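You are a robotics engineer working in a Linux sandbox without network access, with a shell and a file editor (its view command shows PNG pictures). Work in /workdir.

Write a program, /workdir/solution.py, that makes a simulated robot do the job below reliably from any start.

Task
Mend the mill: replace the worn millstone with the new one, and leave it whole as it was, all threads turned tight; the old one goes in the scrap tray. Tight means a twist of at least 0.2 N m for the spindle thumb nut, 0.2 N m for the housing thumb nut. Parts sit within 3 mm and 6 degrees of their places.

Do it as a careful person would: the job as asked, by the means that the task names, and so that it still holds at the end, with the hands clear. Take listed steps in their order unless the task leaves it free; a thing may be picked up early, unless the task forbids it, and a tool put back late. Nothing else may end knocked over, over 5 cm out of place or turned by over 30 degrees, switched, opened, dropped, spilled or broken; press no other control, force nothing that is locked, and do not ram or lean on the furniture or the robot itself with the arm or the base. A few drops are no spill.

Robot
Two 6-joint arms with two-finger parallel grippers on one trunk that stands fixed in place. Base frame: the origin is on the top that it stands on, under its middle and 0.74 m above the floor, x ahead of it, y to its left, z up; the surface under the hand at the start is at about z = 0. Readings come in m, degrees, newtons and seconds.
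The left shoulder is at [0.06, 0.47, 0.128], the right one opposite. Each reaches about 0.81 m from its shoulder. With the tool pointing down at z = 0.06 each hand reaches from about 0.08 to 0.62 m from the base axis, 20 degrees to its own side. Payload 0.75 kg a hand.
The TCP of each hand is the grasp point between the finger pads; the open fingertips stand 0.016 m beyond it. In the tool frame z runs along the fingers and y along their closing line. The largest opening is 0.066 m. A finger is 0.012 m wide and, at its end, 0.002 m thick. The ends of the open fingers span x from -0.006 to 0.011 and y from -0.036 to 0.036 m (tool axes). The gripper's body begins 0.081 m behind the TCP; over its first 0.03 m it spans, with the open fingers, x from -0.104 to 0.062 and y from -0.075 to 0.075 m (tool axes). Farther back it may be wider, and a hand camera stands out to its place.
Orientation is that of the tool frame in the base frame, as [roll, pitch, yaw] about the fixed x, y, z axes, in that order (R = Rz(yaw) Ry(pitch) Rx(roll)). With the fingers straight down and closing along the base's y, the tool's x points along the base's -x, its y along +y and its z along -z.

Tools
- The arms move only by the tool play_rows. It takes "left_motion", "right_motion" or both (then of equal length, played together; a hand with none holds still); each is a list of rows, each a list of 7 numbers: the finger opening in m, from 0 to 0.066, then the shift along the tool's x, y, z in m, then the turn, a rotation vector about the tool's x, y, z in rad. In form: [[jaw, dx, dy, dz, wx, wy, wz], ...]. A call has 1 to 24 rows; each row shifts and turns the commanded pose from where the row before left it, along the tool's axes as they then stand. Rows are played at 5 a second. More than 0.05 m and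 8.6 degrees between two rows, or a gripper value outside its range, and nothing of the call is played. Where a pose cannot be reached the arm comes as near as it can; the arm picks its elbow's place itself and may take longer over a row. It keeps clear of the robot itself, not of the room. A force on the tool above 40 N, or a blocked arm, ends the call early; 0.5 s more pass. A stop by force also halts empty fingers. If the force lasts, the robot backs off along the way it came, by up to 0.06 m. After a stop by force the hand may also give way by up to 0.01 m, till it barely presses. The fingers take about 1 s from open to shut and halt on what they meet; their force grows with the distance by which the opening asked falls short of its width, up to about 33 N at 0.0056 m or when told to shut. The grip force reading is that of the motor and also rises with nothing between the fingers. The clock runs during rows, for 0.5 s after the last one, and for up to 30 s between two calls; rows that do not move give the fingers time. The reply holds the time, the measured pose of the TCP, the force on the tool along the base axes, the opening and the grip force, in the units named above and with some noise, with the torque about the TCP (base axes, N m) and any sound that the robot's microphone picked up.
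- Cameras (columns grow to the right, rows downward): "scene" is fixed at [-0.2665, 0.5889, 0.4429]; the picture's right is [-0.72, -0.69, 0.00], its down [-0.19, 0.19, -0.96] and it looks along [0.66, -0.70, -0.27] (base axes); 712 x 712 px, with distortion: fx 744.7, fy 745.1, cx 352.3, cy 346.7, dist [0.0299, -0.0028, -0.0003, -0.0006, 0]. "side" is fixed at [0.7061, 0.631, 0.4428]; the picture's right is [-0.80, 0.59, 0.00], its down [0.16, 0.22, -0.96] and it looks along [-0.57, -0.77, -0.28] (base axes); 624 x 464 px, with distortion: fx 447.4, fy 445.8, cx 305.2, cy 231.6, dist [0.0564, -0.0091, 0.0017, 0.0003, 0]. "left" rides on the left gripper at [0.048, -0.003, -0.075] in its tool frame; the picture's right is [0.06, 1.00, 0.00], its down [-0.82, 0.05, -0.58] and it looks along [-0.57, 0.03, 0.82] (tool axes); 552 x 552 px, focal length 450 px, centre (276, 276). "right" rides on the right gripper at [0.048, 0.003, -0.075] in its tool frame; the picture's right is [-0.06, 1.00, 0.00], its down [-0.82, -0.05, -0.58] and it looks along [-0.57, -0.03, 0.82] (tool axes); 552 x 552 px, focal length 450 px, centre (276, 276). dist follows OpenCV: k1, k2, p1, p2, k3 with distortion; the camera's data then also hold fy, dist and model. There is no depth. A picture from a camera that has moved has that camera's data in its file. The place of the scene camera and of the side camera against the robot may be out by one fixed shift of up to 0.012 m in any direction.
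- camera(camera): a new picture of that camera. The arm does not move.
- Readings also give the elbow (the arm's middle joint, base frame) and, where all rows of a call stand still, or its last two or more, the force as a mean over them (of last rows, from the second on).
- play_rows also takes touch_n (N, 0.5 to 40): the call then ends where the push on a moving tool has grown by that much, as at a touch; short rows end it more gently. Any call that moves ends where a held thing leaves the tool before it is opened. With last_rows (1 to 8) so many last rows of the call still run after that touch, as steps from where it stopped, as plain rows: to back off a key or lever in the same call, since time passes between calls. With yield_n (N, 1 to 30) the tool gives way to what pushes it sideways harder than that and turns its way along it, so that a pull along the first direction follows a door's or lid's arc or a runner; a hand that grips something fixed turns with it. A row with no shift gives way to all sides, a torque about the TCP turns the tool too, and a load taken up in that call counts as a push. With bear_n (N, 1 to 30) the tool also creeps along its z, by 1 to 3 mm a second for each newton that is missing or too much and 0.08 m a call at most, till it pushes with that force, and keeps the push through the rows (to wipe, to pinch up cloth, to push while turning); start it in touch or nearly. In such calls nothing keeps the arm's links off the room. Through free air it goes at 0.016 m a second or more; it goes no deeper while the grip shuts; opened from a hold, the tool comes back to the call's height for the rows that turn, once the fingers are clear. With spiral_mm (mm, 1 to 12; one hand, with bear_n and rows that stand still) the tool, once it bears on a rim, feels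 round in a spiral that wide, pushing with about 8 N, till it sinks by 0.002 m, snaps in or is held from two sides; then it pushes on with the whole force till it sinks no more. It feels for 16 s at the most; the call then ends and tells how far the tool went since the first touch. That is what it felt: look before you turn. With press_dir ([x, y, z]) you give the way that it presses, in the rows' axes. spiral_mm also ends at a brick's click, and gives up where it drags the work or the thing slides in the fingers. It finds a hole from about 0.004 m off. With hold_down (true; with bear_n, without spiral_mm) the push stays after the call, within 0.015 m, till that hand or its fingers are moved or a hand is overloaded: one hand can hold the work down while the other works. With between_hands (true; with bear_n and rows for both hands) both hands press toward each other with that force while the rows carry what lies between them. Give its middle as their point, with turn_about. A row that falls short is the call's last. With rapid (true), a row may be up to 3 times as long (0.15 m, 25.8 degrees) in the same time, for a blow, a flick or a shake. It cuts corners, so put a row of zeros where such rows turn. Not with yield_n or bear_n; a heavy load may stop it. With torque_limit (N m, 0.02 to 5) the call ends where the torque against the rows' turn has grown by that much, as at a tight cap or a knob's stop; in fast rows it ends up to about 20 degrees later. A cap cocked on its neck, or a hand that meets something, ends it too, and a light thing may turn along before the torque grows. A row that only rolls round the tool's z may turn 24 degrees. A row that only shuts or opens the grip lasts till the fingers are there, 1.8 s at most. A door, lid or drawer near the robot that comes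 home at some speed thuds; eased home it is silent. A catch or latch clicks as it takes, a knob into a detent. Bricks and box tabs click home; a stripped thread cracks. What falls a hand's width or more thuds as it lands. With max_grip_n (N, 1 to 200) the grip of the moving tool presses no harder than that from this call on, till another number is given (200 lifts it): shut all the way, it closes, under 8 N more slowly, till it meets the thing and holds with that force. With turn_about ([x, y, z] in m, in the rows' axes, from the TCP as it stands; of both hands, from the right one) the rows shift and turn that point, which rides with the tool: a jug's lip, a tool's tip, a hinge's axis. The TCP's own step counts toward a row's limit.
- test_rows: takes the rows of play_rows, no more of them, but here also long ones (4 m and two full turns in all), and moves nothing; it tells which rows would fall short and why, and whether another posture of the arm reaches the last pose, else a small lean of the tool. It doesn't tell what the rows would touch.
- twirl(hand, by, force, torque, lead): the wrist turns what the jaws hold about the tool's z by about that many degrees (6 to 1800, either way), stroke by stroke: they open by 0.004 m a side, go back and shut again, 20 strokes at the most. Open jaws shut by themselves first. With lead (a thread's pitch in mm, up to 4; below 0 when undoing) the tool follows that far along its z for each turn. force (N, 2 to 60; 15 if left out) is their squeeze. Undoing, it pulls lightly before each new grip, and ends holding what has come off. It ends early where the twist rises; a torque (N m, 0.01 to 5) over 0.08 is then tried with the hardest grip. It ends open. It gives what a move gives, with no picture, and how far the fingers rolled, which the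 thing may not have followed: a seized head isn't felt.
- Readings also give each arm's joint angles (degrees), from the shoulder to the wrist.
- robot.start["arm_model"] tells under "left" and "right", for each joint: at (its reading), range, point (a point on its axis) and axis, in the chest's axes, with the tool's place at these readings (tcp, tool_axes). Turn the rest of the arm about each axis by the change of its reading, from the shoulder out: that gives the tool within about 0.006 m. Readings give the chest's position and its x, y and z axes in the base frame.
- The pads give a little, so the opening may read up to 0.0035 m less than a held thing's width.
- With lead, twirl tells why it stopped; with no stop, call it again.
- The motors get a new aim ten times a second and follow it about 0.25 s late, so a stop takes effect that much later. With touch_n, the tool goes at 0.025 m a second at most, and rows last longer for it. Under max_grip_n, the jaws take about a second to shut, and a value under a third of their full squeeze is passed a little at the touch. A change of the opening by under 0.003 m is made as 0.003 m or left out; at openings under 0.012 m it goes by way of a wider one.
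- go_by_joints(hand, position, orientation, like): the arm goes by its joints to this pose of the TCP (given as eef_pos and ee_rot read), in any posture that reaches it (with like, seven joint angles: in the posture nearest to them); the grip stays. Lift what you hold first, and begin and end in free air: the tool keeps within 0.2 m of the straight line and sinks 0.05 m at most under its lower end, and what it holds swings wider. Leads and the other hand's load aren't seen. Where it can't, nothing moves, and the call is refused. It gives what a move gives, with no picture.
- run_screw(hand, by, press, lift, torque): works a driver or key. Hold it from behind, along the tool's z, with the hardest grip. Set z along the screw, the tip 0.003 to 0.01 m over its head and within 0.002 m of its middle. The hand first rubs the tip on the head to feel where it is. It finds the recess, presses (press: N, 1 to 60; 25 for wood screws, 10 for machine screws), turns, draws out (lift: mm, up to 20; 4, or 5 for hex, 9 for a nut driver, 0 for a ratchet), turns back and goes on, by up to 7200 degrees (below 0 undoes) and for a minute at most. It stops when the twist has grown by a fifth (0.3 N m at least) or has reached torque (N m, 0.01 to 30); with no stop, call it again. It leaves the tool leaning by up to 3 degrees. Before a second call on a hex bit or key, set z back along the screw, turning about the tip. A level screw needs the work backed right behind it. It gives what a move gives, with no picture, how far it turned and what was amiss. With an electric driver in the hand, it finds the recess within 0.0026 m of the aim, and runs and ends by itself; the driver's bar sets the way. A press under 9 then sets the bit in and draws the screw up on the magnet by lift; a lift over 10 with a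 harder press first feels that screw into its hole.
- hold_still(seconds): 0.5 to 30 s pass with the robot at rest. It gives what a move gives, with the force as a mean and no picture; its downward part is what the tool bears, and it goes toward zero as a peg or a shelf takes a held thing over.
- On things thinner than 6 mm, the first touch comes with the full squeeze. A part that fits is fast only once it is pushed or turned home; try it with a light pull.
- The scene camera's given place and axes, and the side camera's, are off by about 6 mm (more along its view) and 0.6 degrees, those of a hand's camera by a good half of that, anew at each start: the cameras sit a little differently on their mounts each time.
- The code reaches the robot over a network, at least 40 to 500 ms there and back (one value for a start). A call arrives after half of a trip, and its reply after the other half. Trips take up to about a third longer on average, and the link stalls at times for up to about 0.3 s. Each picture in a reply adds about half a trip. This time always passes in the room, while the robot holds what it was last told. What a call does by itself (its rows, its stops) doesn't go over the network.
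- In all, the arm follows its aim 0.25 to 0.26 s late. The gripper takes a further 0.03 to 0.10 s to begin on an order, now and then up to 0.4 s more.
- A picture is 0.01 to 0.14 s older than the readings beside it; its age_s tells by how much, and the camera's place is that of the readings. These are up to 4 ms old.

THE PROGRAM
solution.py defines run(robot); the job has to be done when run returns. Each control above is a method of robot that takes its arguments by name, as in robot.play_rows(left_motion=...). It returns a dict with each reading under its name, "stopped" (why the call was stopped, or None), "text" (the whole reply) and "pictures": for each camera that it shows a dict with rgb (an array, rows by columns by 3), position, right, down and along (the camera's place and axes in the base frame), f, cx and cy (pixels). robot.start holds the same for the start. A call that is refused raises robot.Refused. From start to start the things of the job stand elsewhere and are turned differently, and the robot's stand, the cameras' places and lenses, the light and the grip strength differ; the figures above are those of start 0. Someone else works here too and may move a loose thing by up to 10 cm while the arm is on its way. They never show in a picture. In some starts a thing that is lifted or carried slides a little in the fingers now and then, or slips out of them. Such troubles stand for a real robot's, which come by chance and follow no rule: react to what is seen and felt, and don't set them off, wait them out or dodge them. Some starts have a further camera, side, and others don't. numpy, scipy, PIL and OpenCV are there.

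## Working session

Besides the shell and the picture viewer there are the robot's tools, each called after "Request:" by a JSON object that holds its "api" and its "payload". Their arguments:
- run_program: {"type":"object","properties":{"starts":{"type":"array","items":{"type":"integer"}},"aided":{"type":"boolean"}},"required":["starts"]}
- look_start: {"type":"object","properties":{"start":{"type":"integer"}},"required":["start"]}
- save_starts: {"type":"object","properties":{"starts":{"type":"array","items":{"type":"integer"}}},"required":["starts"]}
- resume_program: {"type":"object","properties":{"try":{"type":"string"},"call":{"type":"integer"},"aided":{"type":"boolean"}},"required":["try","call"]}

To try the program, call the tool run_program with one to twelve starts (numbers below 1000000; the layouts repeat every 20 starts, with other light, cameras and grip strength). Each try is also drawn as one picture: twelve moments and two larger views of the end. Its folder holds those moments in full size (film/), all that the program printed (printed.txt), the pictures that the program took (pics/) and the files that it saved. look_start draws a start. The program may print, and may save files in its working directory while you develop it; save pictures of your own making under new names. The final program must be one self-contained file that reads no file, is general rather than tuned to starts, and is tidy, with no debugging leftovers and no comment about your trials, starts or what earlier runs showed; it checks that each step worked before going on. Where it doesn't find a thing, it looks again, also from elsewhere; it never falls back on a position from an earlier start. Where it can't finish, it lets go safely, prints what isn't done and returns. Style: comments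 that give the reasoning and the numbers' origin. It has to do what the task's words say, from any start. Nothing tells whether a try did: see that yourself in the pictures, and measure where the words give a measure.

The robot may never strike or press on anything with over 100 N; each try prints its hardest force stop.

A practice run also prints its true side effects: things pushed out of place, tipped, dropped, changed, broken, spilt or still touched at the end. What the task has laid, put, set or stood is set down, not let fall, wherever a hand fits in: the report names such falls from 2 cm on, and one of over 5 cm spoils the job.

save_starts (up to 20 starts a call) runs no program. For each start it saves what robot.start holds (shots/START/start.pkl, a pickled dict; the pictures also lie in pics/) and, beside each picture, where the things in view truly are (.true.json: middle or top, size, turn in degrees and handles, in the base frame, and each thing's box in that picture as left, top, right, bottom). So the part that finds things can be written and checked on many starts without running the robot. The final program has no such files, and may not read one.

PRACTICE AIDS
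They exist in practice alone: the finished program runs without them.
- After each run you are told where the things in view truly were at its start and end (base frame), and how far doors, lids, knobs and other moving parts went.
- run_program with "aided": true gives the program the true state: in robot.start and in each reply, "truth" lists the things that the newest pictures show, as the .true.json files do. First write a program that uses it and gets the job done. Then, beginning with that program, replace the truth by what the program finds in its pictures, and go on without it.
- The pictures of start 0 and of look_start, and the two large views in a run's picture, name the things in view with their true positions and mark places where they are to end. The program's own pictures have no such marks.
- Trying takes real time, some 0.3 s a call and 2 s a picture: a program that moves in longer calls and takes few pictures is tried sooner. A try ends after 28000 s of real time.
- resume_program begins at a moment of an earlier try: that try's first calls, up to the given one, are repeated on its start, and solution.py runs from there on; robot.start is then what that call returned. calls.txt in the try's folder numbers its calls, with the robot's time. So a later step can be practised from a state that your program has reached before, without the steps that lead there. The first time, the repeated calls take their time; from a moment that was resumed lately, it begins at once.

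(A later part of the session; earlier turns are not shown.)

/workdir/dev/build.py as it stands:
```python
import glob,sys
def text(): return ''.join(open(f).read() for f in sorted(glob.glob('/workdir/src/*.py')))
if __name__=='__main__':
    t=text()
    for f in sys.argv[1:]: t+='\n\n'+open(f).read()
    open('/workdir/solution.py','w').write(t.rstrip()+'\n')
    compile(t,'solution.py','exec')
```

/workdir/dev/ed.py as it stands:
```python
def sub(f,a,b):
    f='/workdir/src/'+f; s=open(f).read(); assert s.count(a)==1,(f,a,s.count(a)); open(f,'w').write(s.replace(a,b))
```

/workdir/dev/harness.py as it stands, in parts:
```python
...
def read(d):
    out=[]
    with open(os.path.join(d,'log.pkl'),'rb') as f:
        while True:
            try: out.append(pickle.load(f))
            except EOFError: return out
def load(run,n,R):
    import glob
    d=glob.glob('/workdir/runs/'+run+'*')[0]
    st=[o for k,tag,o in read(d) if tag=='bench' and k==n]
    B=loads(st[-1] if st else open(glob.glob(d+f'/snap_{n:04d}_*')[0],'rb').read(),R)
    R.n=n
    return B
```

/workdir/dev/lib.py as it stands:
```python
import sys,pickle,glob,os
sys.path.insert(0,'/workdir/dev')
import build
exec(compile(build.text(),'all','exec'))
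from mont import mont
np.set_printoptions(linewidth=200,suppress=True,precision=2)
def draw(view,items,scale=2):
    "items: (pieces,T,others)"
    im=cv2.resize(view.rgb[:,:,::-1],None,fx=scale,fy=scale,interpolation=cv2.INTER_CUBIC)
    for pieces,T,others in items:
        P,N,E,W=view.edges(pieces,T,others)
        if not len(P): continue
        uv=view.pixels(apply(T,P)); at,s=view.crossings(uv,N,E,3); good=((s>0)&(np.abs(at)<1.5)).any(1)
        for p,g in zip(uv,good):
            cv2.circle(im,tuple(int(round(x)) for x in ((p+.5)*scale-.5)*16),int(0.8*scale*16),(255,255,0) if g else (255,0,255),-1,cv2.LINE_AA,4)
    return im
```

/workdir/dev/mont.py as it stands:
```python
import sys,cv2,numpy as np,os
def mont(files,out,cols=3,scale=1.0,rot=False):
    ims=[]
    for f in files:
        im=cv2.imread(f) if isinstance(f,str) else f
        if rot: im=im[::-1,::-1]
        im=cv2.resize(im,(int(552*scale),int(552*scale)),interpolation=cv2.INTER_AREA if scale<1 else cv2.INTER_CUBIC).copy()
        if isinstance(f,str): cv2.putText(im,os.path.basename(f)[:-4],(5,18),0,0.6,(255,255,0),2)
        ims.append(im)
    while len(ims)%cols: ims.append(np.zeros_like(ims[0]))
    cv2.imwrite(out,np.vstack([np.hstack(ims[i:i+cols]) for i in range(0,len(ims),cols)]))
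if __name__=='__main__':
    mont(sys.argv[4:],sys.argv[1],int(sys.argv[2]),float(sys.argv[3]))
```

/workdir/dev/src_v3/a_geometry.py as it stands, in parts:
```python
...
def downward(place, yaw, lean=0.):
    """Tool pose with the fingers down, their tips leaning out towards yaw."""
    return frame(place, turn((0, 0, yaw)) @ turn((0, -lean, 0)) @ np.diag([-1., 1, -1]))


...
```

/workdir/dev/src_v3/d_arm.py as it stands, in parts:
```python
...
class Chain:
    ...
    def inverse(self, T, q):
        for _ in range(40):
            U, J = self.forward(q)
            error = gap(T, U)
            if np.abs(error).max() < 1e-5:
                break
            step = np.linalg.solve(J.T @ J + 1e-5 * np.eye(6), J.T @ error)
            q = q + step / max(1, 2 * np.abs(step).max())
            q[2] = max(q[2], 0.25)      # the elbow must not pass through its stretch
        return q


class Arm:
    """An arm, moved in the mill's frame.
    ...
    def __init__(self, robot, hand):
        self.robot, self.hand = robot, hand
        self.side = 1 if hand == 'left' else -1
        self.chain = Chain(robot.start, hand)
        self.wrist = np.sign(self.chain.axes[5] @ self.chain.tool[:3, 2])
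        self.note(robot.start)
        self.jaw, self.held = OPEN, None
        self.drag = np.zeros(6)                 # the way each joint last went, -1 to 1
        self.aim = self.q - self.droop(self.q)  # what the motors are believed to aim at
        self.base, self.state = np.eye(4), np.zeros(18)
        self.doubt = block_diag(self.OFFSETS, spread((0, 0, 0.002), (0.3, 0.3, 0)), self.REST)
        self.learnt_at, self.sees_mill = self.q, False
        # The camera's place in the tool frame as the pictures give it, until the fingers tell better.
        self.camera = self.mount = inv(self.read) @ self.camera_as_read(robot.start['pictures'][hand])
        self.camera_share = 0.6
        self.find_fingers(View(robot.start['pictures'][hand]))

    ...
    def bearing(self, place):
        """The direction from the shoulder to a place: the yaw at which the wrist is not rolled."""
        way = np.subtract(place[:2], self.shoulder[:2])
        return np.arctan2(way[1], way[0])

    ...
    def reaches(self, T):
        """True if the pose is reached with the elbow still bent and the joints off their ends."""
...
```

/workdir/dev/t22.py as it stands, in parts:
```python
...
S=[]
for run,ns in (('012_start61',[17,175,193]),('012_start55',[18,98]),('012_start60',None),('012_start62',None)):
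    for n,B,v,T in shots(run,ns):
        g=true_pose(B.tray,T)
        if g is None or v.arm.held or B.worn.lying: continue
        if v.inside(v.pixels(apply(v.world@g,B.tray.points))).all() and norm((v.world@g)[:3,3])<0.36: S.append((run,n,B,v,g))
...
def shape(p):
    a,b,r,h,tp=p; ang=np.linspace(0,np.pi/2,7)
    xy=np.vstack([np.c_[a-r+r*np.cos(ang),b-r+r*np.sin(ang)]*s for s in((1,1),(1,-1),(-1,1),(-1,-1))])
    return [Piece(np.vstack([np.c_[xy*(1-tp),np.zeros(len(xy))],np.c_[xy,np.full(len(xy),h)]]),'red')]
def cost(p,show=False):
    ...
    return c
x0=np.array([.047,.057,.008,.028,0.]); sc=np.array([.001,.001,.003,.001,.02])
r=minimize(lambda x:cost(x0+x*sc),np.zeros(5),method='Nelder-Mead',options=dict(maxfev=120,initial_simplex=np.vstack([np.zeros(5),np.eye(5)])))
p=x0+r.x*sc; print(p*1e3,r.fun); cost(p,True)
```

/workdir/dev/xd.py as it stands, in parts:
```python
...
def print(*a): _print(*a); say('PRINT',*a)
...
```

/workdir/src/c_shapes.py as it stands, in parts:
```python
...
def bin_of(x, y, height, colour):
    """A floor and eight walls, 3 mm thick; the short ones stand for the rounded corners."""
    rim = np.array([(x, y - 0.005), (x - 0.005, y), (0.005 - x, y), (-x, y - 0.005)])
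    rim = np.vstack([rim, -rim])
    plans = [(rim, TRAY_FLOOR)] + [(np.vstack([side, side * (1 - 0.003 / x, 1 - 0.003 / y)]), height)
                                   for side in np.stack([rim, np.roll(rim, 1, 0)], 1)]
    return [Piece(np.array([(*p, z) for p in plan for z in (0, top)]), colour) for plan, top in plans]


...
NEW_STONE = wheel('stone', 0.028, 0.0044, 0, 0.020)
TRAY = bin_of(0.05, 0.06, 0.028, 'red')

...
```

View /workdir/dev/m.png

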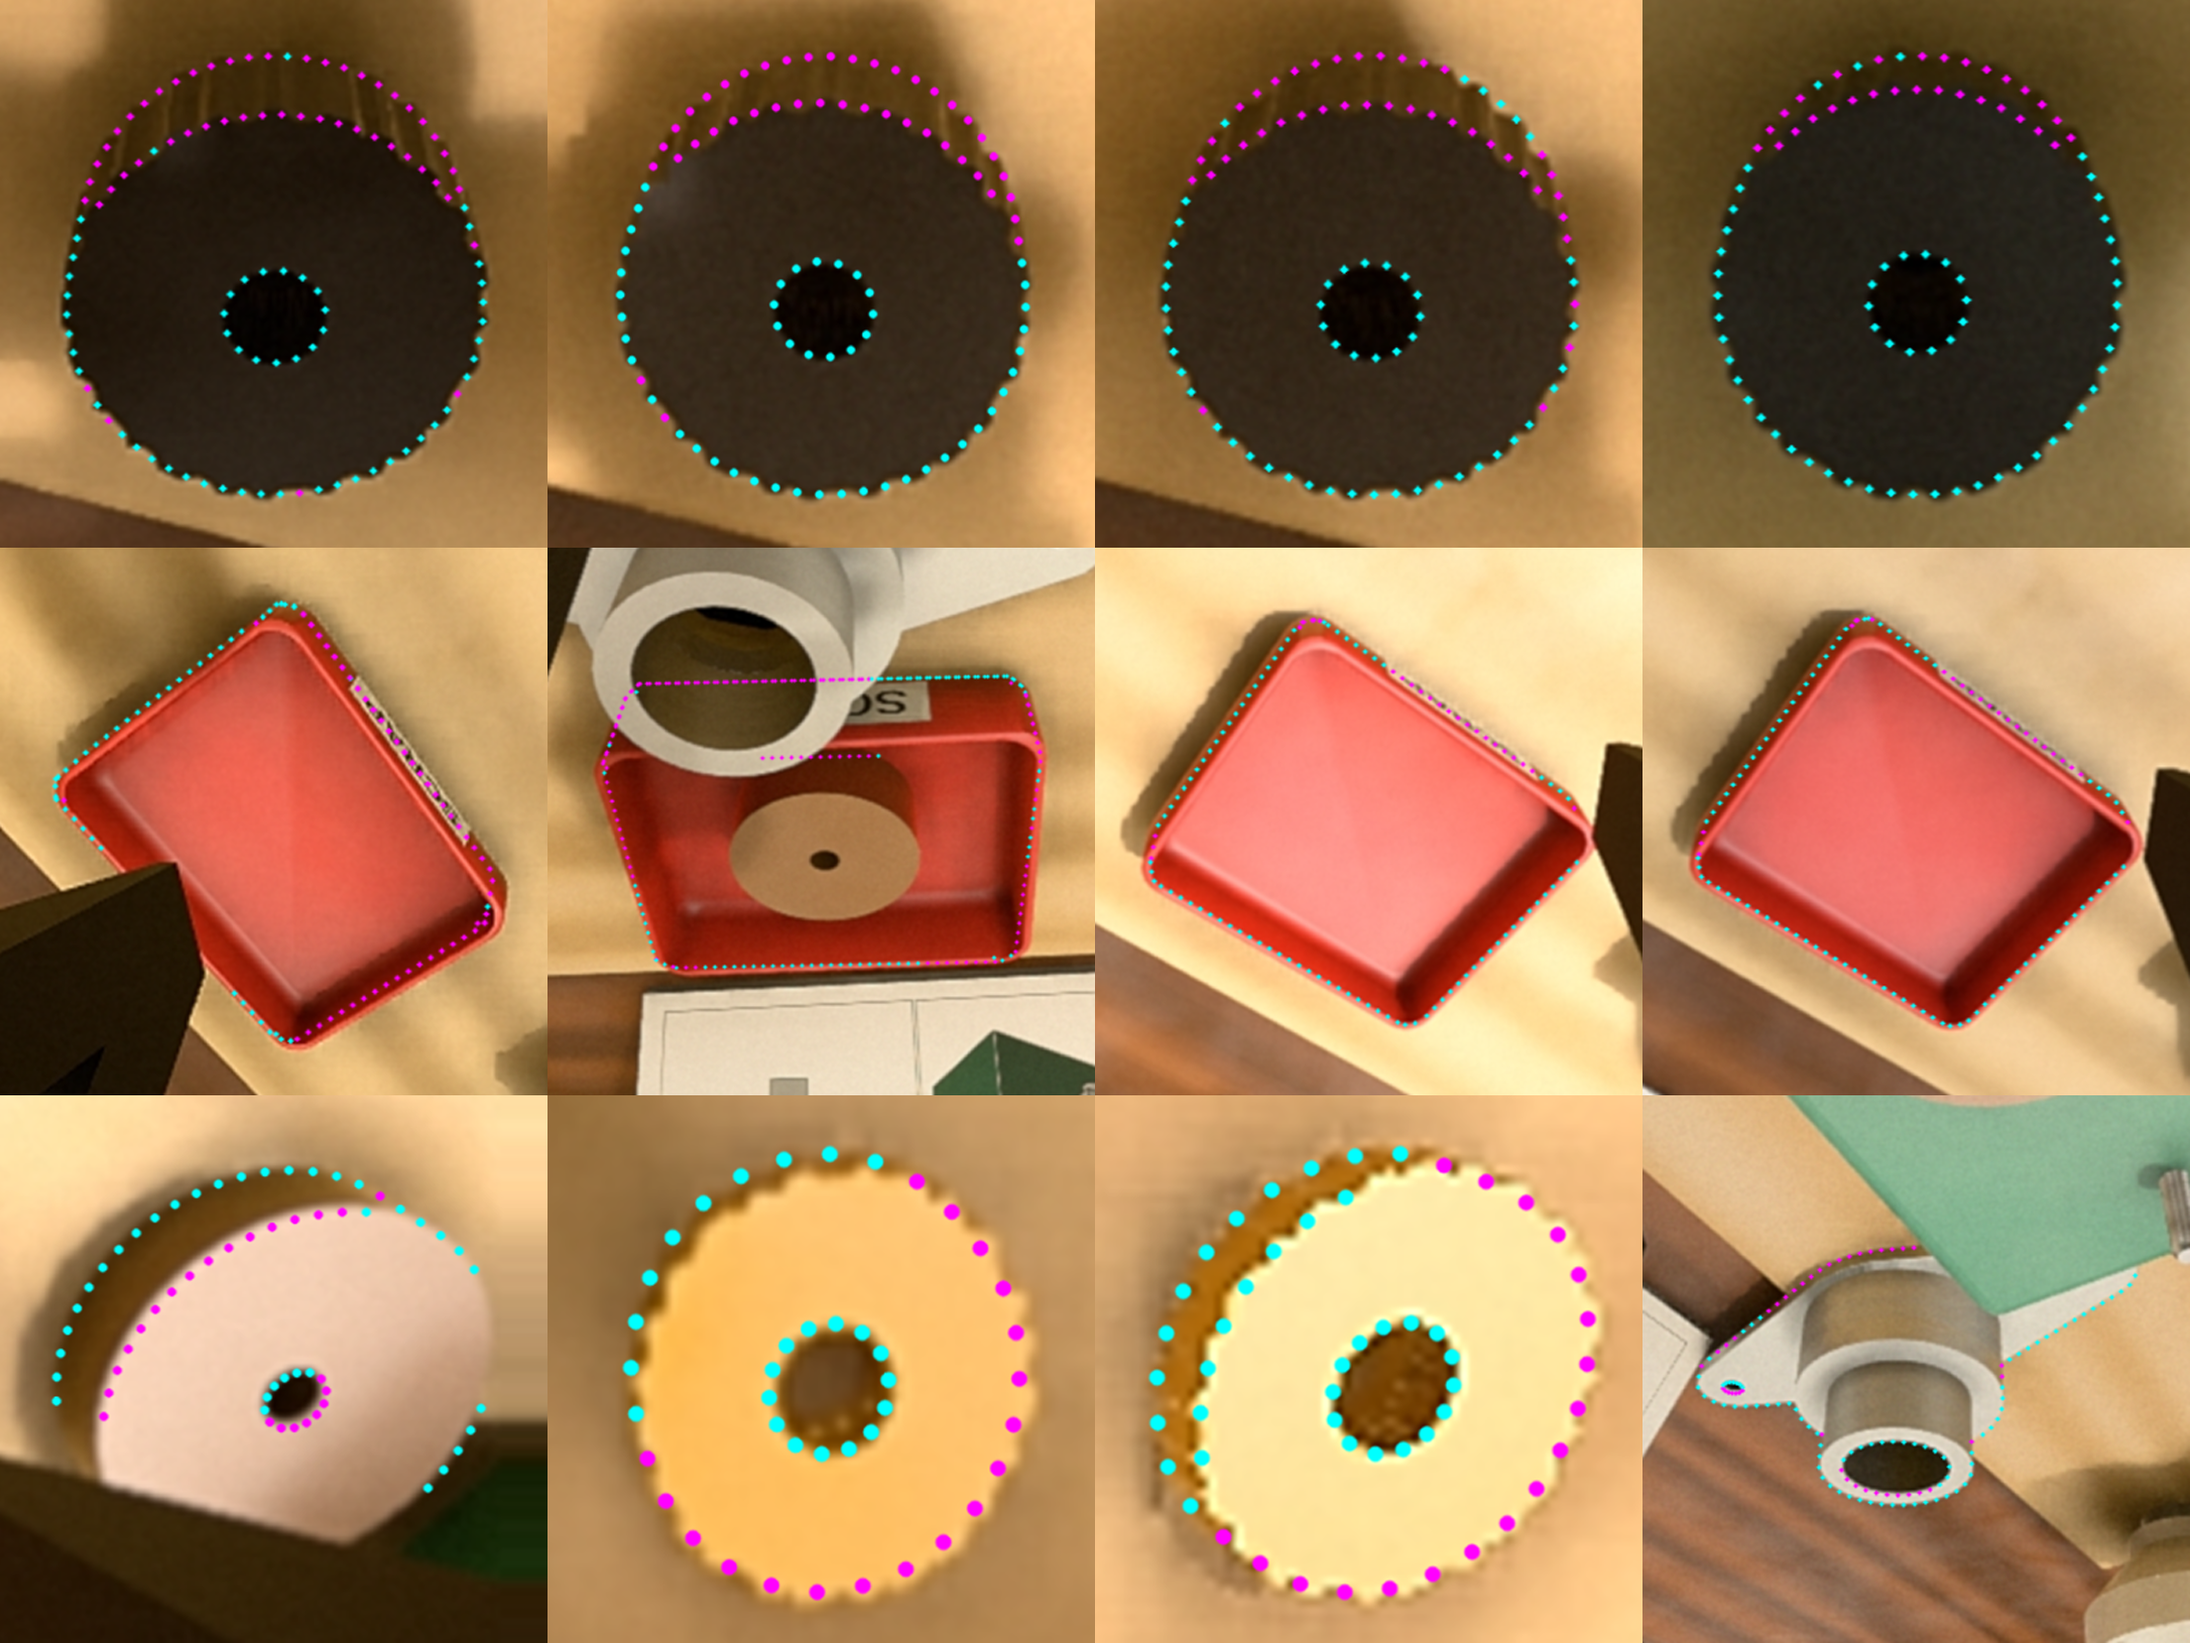

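```bash
cd /workdir/dev && python3 - <<'E'
s=open('t22.py').read()
s=s.replace("(('012_start61',[17,175,193]),('012_start55',[18,98]),('012_start60',None),('012_start62',None))","(('012_start61',[17,175,193]),('012_start59',[11,17]),('012_start60',[17,168]),('012_start62',[15,17,117]),('012_start56',[17]),('012_start54',[17]))")
s=s.replace("if g is None or v.arm.held or B.worn.lying: continue","if g is None: continue").replace("<0.36","<0.45")
s=s.replace("a,b,r,h,tp=p;","a,b,r,h,tp,z0=p;").replace("np.zeros(len(xy))]","np.full(len(xy),z0)]").replace("[.047,.057,.008,.028,0.]","[.05,.06,.008,.028,0.06,0]").replace("[.001,.001,.003,.001,.02]","[.001,.001,.003,.001,.02,.002]").replace("np.zeros(5)","np.zeros(6)").replace("np.eye(5)","np.eye(6)").replace("maxfev=120","maxfev=220")
open('t22.py','w').write(s)
E
OMP_NUM_THREADS=1 timeout 550 python3 t22.py
```

```text
10
[49.84 60.19  9.97 26.24 20.25  1.46] 0.5012370380300003
012_start61 17 0.83 [ 0.18  0.63 -0.4 ]
012_start61 175 0.98 [ 0.77 -0.1   0.38]
012_start61 193 0.85 [ 0.23  0.3  -0.3 ]
012_start59 11 0.84 [ 0.65 -0.19  0.54]
012_start59 17 0.86 [1.57 0.76 0.68]
012_start60 17 0.84 [ 1.28 -1.67 -0.6 ]
012_start62 17 0.83 [ 1.71 -2.3   0.46]
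012_start62 117 0.99 [1.41 0.17 0.16]
012_start56 17 0.85 [ 1.23 -0.88 -0.2 ]
012_start54 17 0.84 [ 0.99 -0.88 -0.4 ]
```

```bash
cd /workdir/dev && python3 - <<'E'
from ed import sub
sub('c_shapes.py',"bin_of(0.05, 0.06, 0.028, 'red')","bin_of(0.0493, 0.0595, 0.0265, 'red')")
sub('c_shapes.py',"[(x, y - 0.005), (x - 0.005, y), (0.005 - x, y), (-x, y - 0.005)]","[(x, y - 0.006), (x - 0.006, y), (0.006 - x, y), (-x, y - 0.006)]")
sub('c_shapes.py',"for z in (0, top)]","for z in (0.0015, top)]")
E
OMP_NUM_THREADS=1 timeout 570 python3 t23.py 0 scrap 011_ 012_; python3 - <<'E'
import pickle
R=pickle.load(open('/workdir/dev/t23.pkl','rb'))
print([(r[1][2:3]+r[1][-2:],r[2],float(r[4]),float(r[5]),r[6]) for r in sorted(R,key=lambda r:r[4])[:22]])
E
```

```text
scrap tray 147 share pct [0.54 0.63 0.79 0.83] err [ 1.4   3.54 11.4 ] [('1t44', 16, 0.54, 397), ('1t43', 51, 0.56, 354), ('1t50', 15, 0.57, 395)]
[('144', 16, 0.54, 1.3, 397), ('143', 51, 0.56, 2.5, 354), ('150', 15, 0.57, 1.0, 395), ('148', 15, 0.59, 11.4, 393), ('145', 264, 0.61, 1.9, 279), ('153', 15, 0.61, 10.9, 399), ('151', 11, 0.62, 5.8, 429), ('259', 11, 0.63, 5.6, 427), ('262', 15, 0.64, 11.3, 398), ('257', 11, 0.69, 2.6, 434), ('148', 11, 0.7, 0.8, 424), ('153', 17, 0.7, 1.8, 353), ('140', 11, 0.71, 1.5, 430), ('150', 17, 0.71, 1.4, 351), ('261', 11, 0.71, 7.7, 430), ('144', 18, 0.72, 0.9, 352), ('145', 11, 0.72, 6.4, 424), ('260', 11, 0.72, 2.0, 432), ('262', 17, 0.72, 2.7, 354), ('264', 11, 0.72, 1.1, 426), ('145', 282, 0.73, 0.8, 352), ('254', 11, 0.73, 1.6, 431)]
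```

```bash
cd /workdir/dev && cat > t24.py <<'E'
from lib import *
class R: start=pickle.load(open('/workdir/shots/0/start.pkl','rb'))
a=Arm(R,'left'); print(np.degrees(a.chain.limits).T)
for yaw in (0,45,90,135,180):
  print('yaw',yaw)
  for d in (.2,.25,.3,.35,.4,.45,.5,.55,.6):
    p=a.shoulder*(1,1,0)+(d*.8,-d*.6,.03)
    print(d,''.join('#' if a.reaches(downward(p,a.bearing(p)+np.radians(yaw),l)) else '.' for l in np.arange(-.9,1.01,.1)))
E
python3 t24.py | pr -5 -t -w 150
```

```text
[[-175. -104.	 2. -175. -10 0.6 ..........##########	    yaw 90			  yaw 135			yaw 180
 [ 175.	  70.  178.  175.  12 yaw 45			    0.2 ####################	  0.2 ####################	0.2 ....................
yaw 0			      0.2 ####################	    0.25 ####################	  0.25 ####################	0.25 ....................
0.2 #################...      0.25 ####################	    0.3 ####################	  0.3 ####################	0.3 ....................
0.25 ####################     0.3 ####################	    0.35 ####################	  0.35 ####################	0.35 ....................
0.3 ####################      0.35 ####################	    0.4 ####################	  0.4 ####################	0.4 ....................
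0.35 ####################     0.4 ####################	    0.45 ####################	  0.45 ####################	0.45 ....................
0.4 ####################      0.45 ####################	    0.5 ####################	  0.5 #################...	0.5 ....................
0.45 ..##################     0.5 ..##################	    0.55 ####################	  0.55 #############.......	0.55 ....................
0.5 ....################      0.55 ......##############	    0.6 ....................	  0.6 #########...........	0.6 ....................
0.55 .......#############     0.6 ..........##########
```

```bash
cd /workdir && wc -l src/* && cat src/a_geometry.py src/b_vision.py
```

```text
   99 src/a_geometry.py
  196 src/b_vision.py
  134 src/c_shapes.py
  238 src/d_arm.py
  307 src/e_bench.py
  402 src/f_job.py
 1376 total
import itertools

import cv2
import numpy as np
from scipy.linalg import block_diag
from scipy.spatial import ConvexHull
from scipy.spatial.transform import Rotation

norm = np.linalg.norm


# ---------------------------------------------------------------- poses (4 x 4)

def turn(vector):
    return Rotation.from_rotvec(vector).as_matrix()


def frame(place=(0, 0, 0), axes=None):
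    T = np.eye(4)
    T[:3, 3] = place
    if axes is not None:
        T[:3, :3] = axes
    return T


def inv(T):
    return frame(-T[:3, :3].T @ T[:3, 3], T[:3, :3].T)


def apply(T, points):
    return np.asarray(points) @ T[:3, :3].T + T[:3, 3]


def twist(T):
    """A pose as six numbers, shift and rotation vector; nudge is the way back."""
    return np.r_[T[:3, 3], Rotation.from_matrix(T[:3, :3]).as_rotvec()]


def nudge(x):
    return frame(x[:3], turn(x[3:]))


def gap(T, U):
    """Shift and turn that lead from U to T, in the axes that both are given in."""
    return twist(frame(T[:3, 3] - U[:3, 3], T[:3, :3] @ U[:3, :3].T))


def moved(T, x):
    return frame(T[:3, 3] + x[:3], turn(x[3:]) @ T[:3, :3])


def raised(T, height):
    return frame((0, 0, height)) @ T


def spin(angle):
    return frame(axes=turn((0, 0, angle)))


def heading(T):
    return np.arctan2(T[1, 0] - T[0, 1], T[0, 0] + T[1, 1])


def facing(T):
    """The yaw of a tool pose, as downward takes it."""
    return np.arctan2(-T[0, 1], T[1, 1])


def tilt(T):
    return np.arccos(np.clip(T[2, 2], -1, 1))


def wrap(angle, period=2 * np.pi):
    return (angle + period / 2) % period - period / 2


def downward(place, yaw, lean=0.):
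    """Tool pose with the fingers down, their tips leaning out towards yaw."""
    return frame(place, turn((0, 0, yaw)) @ turn((0, -lean, 0)) @ np.diag([-1., 1, -1]))


def spread(shift, angle):
    """Covariance of a pose from standard deviations in m and degrees."""
    return np.diag(np.r_[np.ones(3) * shift, np.radians(np.ones(3) * angle)] ** 2)


def grid(reach, step, axes=np.eye(3)):
    """Shifts on a square grid in the plane of the first two of these axes."""
    marks = np.linspace(-reach, reach, 2 * int(round(reach / step)) + 1)
    return np.array(np.meshgrid(marks, marks)).reshape(2, -1).T @ axes[:3, :2].T


def carried(doubt, T):
    """The covariance of a frame's pose, in the own axes of something that rides on it at T."""
    R = T[:3, :3].T
    A = np.block([[R, R @ np.cross(T[:3, 3], np.eye(3))], [np.zeros((3, 3)), R]])
    return A @ doubt @ A.T


# ---------------------------------------------------------------- finding outlines in pictures

def shade(rgb):
    """Log brightness and two log colour ratios: their steps at an edge hardly
    depend on the light or on a camera's colour cast. All strong reds count alike."""
    log = np.log(np.asarray(rgb, np.float32) + 20)
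    return np.stack([0.35 * log.mean(-1), np.minimum(log[..., 0] - log[..., 1], 0.7),
                     0.8 * (log[..., 1] - log[..., 2])], -1)


SHADES = {name: shade(rgb) for name, rgb in dict(
    wood=(230, 170, 100), green=(70, 120, 75), grey=(190, 170, 145), white=(225, 205, 175),
    black=(50, 40, 35), stone=(235, 205, 155), worn=(150, 100, 60), red=(200, 45, 35),
    brass=(160, 105, 15), steel=(200, 185, 165)).items()}


def agreement(step, change):
    """How far steps of shade go the expected way. Where none is expected, any way counts."""
    return np.where(change.any(-1), (step * change).sum(-1), norm(step, axis=-1))


class Piece:
    """A convex piece of a thing. A 'solid' shows its outline and hides what is behind
    it, a 'screen' only hides; a 'face' is a flat end of one, a 'hole' a dark opening, and a
    'throat' a hole that is seen through the open top of a solid."""

    def __init__(self, points, colour, kind='solid', weight=1.):
        self.points, self.colour, self.kind, self.weight = points, colour, kind, weight
        self.planes = None
        if kind in ('solid', 'screen'):
            planes = ConvexHull(points).equations
            self.planes = planes[np.unique(np.round(planes, 4), axis=0, return_index=True)[1]]

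    def distance(self, points):
        """About how far each point lies outside the piece."""
        return (points @ self.planes[:, :3].T + self.planes[:, 3]).max(1)

    def depth(self, T, rays):
        """Depth at which rays from the camera enter the piece, which lies at T."""
        normals = self.planes[:, :3] @ T[:3, :3].T
        slope = rays @ normals.T
        slope[np.abs(slope) < 1e-12] = 1e-12
        depth = (normals @ T[:3, 3] - self.planes[:, 3]) / slope
        enter = np.where(slope < 0, depth, 0).max(1)
        leave = np.where(slope > 0, depth, np.inf).min(1)
        return np.where(enter < leave, enter, np.inf)


class View:
    """A hand camera's picture. All poses in here are in the camera's frame."""

    def __init__(self, picture):
        self.rgb, self.f = picture['rgb'], picture['f']
        self.centre = np.array([picture['cx'], picture['cy']]) - 0.5
        self.size = np.array(self.rgb.shape[1::-1])
        self.shades = shade(cv2.GaussianBlur(self.rgb.astype(np.float32), (0, 0), 0.8))
        self.slopes = {}

    def pixels(self, points):
        return points[..., :2] / np.maximum(points[..., 2:], 1e-3) * self.f + self.centre

    def rays(self, uv):
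        return np.concatenate([(uv - self.centre) / self.f, np.ones(uv.shape[:-1] + (1,))], -1)

    def inside(self, uv, margin=4):
        return ((uv > margin) & (uv < self.size - 1 - margin)).all(-1)

    def sample(self, uv, image=None):
        uv = uv.astype(np.float32)
        return cv2.remap(self.shades if image is None else image, uv[..., 0], uv[..., 1],
                         cv2.INTER_LINEAR, borderMode=cv2.BORDER_REPLICATE)

    def red(self, T, reach):
        """The share of red in a square around a pose. Its two colour ratios differ by
        about 0.6, those of light and dark wood by under 0.2."""
        uv = self.pixels(apply(T, grid(reach, reach / 5)))
        return ((self.sample(uv[None])[0] @ (0, 1, -1) > 0.4) & self.inside(uv)).mean()

    def outline(self, piece, T, spacing):
        """Points along the piece's outline, and the outward direction in the picture."""
        corners = apply(T, piece.points)
        if corners[:, 2].min() < 0.008:
            return np.zeros((0, 3)), np.zeros((0, 2))
        uv = self.pixels(corners)
        i = cv2.convexHull(uv.astype(np.float32), returnPoints=False)[:, 0]
        j = np.roll(i, -1)
        sides = uv[j] - uv[i]
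        lengths = norm(sides, axis=1) + 1e-9
        ends = np.r_[0, np.cumsum(lengths)]
        count = int(np.clip(ends[-1] / spacing, 14, 900))
        along = (np.arange(count) + 0.5) * ends[-1] / count
        k = np.searchsorted(ends, along) - 1
        i, j, t = i[k], j[k], (along - ends[k]) / lengths[k]
        t = (t * corners[i, 2] / (t * corners[i, 2] + (1 - t) * corners[j, 2]))[:, None]
        points = piece.points[i] * (1 - t) + piece.points[j] * t
        outward = sides[k, ::-1] * (1, -1) / lengths[k, None]
        outward *= np.sign(((uv[i] - uv.mean(0)) * outward).sum())
        seen = self.inside(self.pixels(apply(T, points)))
        return points[seen], outward[seen]

    def edges(self, pieces, T, others=(), spacing=5):
        """The visible part of the pieces' outlines: points, outward directions, the change
        of shade to expect across them, and weights. others are (piece, pose) pairs."""
        shown = [p for p in pieces if p.kind != 'screen']
        outlines = [self.outline(p, T, spacing) for p in shown]
        points, outward = (np.vstack(part) for part in zip(*outlines))
        owner = np.repeat(np.arange(len(shown)), [len(o[0]) for o in outlines])
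        solids = [(p, U) for p, U in [(p, T) for p in pieces] + list(others)
                  if p.planes is not None]
        depth = apply(T, points)[:, 2]
        uv = self.pixels(apply(T, points))
        on, outside, within = (
            np.array([p.depth(U, self.rays(uv + step * outward)) for p, U in solids])
            for step in (0, 3, -3))
        own = np.array([[p is q and U is T for q in shown] for p, U in solids])[:, owner]
        colours = np.array([p.colour for p, _ in solids] + ['wood'])
        for k, piece in enumerate(shown):
            if piece.kind == 'throat':
                rays = self.rays(uv[owner == k])
                for j in np.flatnonzero(colours[:-1] == piece.colour):
                    entry = apply(inv(T), rays * np.minimum(on[j, owner == k], 9)[:, None])
                    own[j, owner == k] = entry[:, 2] > solids[j][0].points[:, 2].max() - 1e-4
        keep = np.where(own, np.inf, on).min(0) > depth - 0.0008
        keep &= np.where(own, np.inf, np.minimum(outside, within)).min(0) > depth - 0.008
        behind = np.where(np.isfinite(outside.min(0)), outside.argmin(0), -1)
        change = np.array([SHADES[c] for c in colours])[behind]
        for k, piece in enumerate(shown):
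            mine = owner == k
            alike = colours[behind[mine]] == piece.colour
            if piece.kind == 'solid':
                # Glossy things mirror the lamps, so they may be darker or brighter than their ground.
                change[mine] = (change[mine] - SHADES[piece.colour]) * (piece.colour not in ('worn', 'brass'))
                keep[mine] &= ~alike
            elif piece.kind == 'face':
                change[mine] = 0
                keep[mine] &= alike & (outside[:, mine].min(0) < depth[mine] + 0.008)
            else:
                change[mine] = (1, 0, 0)
        change = change[keep] / (norm(change[keep], axis=1, keepdims=True) + 1e-9)
        weights = np.array([p.weight for p in shown])[owner[keep]]
        return points[keep], outward[keep], change, weights

    def scan(self, pieces, T, others, shifts, blur=2.5):
        """Tries the outline at each of many shifts. Returns the pose at which the picture
        steps most as expected along it, and a score from 0 to 1."""
        if blur not in self.slopes:
            soft = cv2.GaussianBlur(self.shades, (0, 0), blur) * blur / 8
            self.slopes[blur] = cv2.Sobel(soft, -1, 1, 0), cv2.Sobel(soft, -1, 0, 1)
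        points, outward, change, _ = self.edges(pieces, T, others, spacing=8)
        if len(points) < 12:
            return T, 0.
        uv = self.pixels(apply(T, points) + shifts[:, None])
        slope = sum(self.sample(uv, s) * outward[:, k:k + 1] for k, s in enumerate(self.slopes[blur]))
        scores = (np.clip(agreement(slope, change) / 0.05, 0, 1) * self.inside(uv)).mean(1)
        return frame(shifts[scores.argmax()]) @ T, scores.max()

    def crossings(self, uv, outward, change, reach):
        """Places and strengths of the edges on a short line across each outline point."""
        steps = np.arange(-reach - 2., reach + 3)
        line = uv[:, None] + steps[:, None] * outward[:, None]
        aside = (outward[:, ::-1] * (1, -1))[:, None]
        shades = sum(self.sample(line + k * aside) for k in (-1.5, 0, 1.5)) / 3
        rise = agreement(shades[:, 2:] - shades[:, :-2], change[:, None])
        before, mid, after = rise[:, :-2], rise[:, 1:-1], rise[:, 2:]
        peak = (mid >= before) & (mid > after) & (mid > 0.025) & (mid > 0.35 * rise.max(1)[:, None])
        fine = 0.5 * (before - after) / np.minimum(before - 2 * mid + after, -1e-9)
        return steps[2:-2] + np.clip(fine, -0.5, 0.5), np.where(peak, mid, 0)

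    def fit(self, pieces, T, doubt, others=(), prior=None, reaches=(12, 8, 4, 3)):
        """Pulls the outline onto the picture's edges, searching less far (pixels) in each
        round; doubt is the covariance of the prior, in the thing's own axes. Returns the
        pose, its covariance, and the share and number of outline points that found an edge."""
        prior = T if prior is None else prior
        stiffness = np.linalg.inv(doubt)
        for reach in reaches:
            points, outward, change, weights = self.edges(pieces, T, others)
            if len(points) < 12:
                return T, doubt, 0., 0
            uv = self.pixels(apply(T, points))
            places, strengths = self.crossings(uv, outward, change, reach)
            for scale in np.geomspace(0.6 * reach, max(0.6, 0.2 * reach), 5):
                X = apply(T, points)
                miss = places - ((self.pixels(X) - uv) * outward).sum(1)[:, None]
                trust = np.sqrt(np.minimum(strengths / 0.3, 1)) / (1 + (miss / scale) ** 2) ** 2
                best = np.arange(len(points)), trust.argmax(1)
                miss, trust = miss[best], trust[best] * weights / max(1.5, 2 * scale) ** 2
                push = np.c_[outward, -(outward * X[:, :2]).sum(1) / X[:, 2]] * self.f / X[:, 2:]
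                push = push @ T[:3, :3]
                J = np.c_[push, np.cross(points, push)]
                total = J.T @ (J * trust[:, None]) + stiffness
                pull = J.T @ (trust * miss) - stiffness @ twist(inv(prior) @ T)
                T = T @ nudge(np.linalg.solve(total, pull))
        found = (trust > 0) & (np.abs(miss) < np.maximum(1.5, 0.0004 * self.f / X[:, 2]))
        return T, np.linalg.inv(total), np.average(found, weights=weights), found.sum()
```

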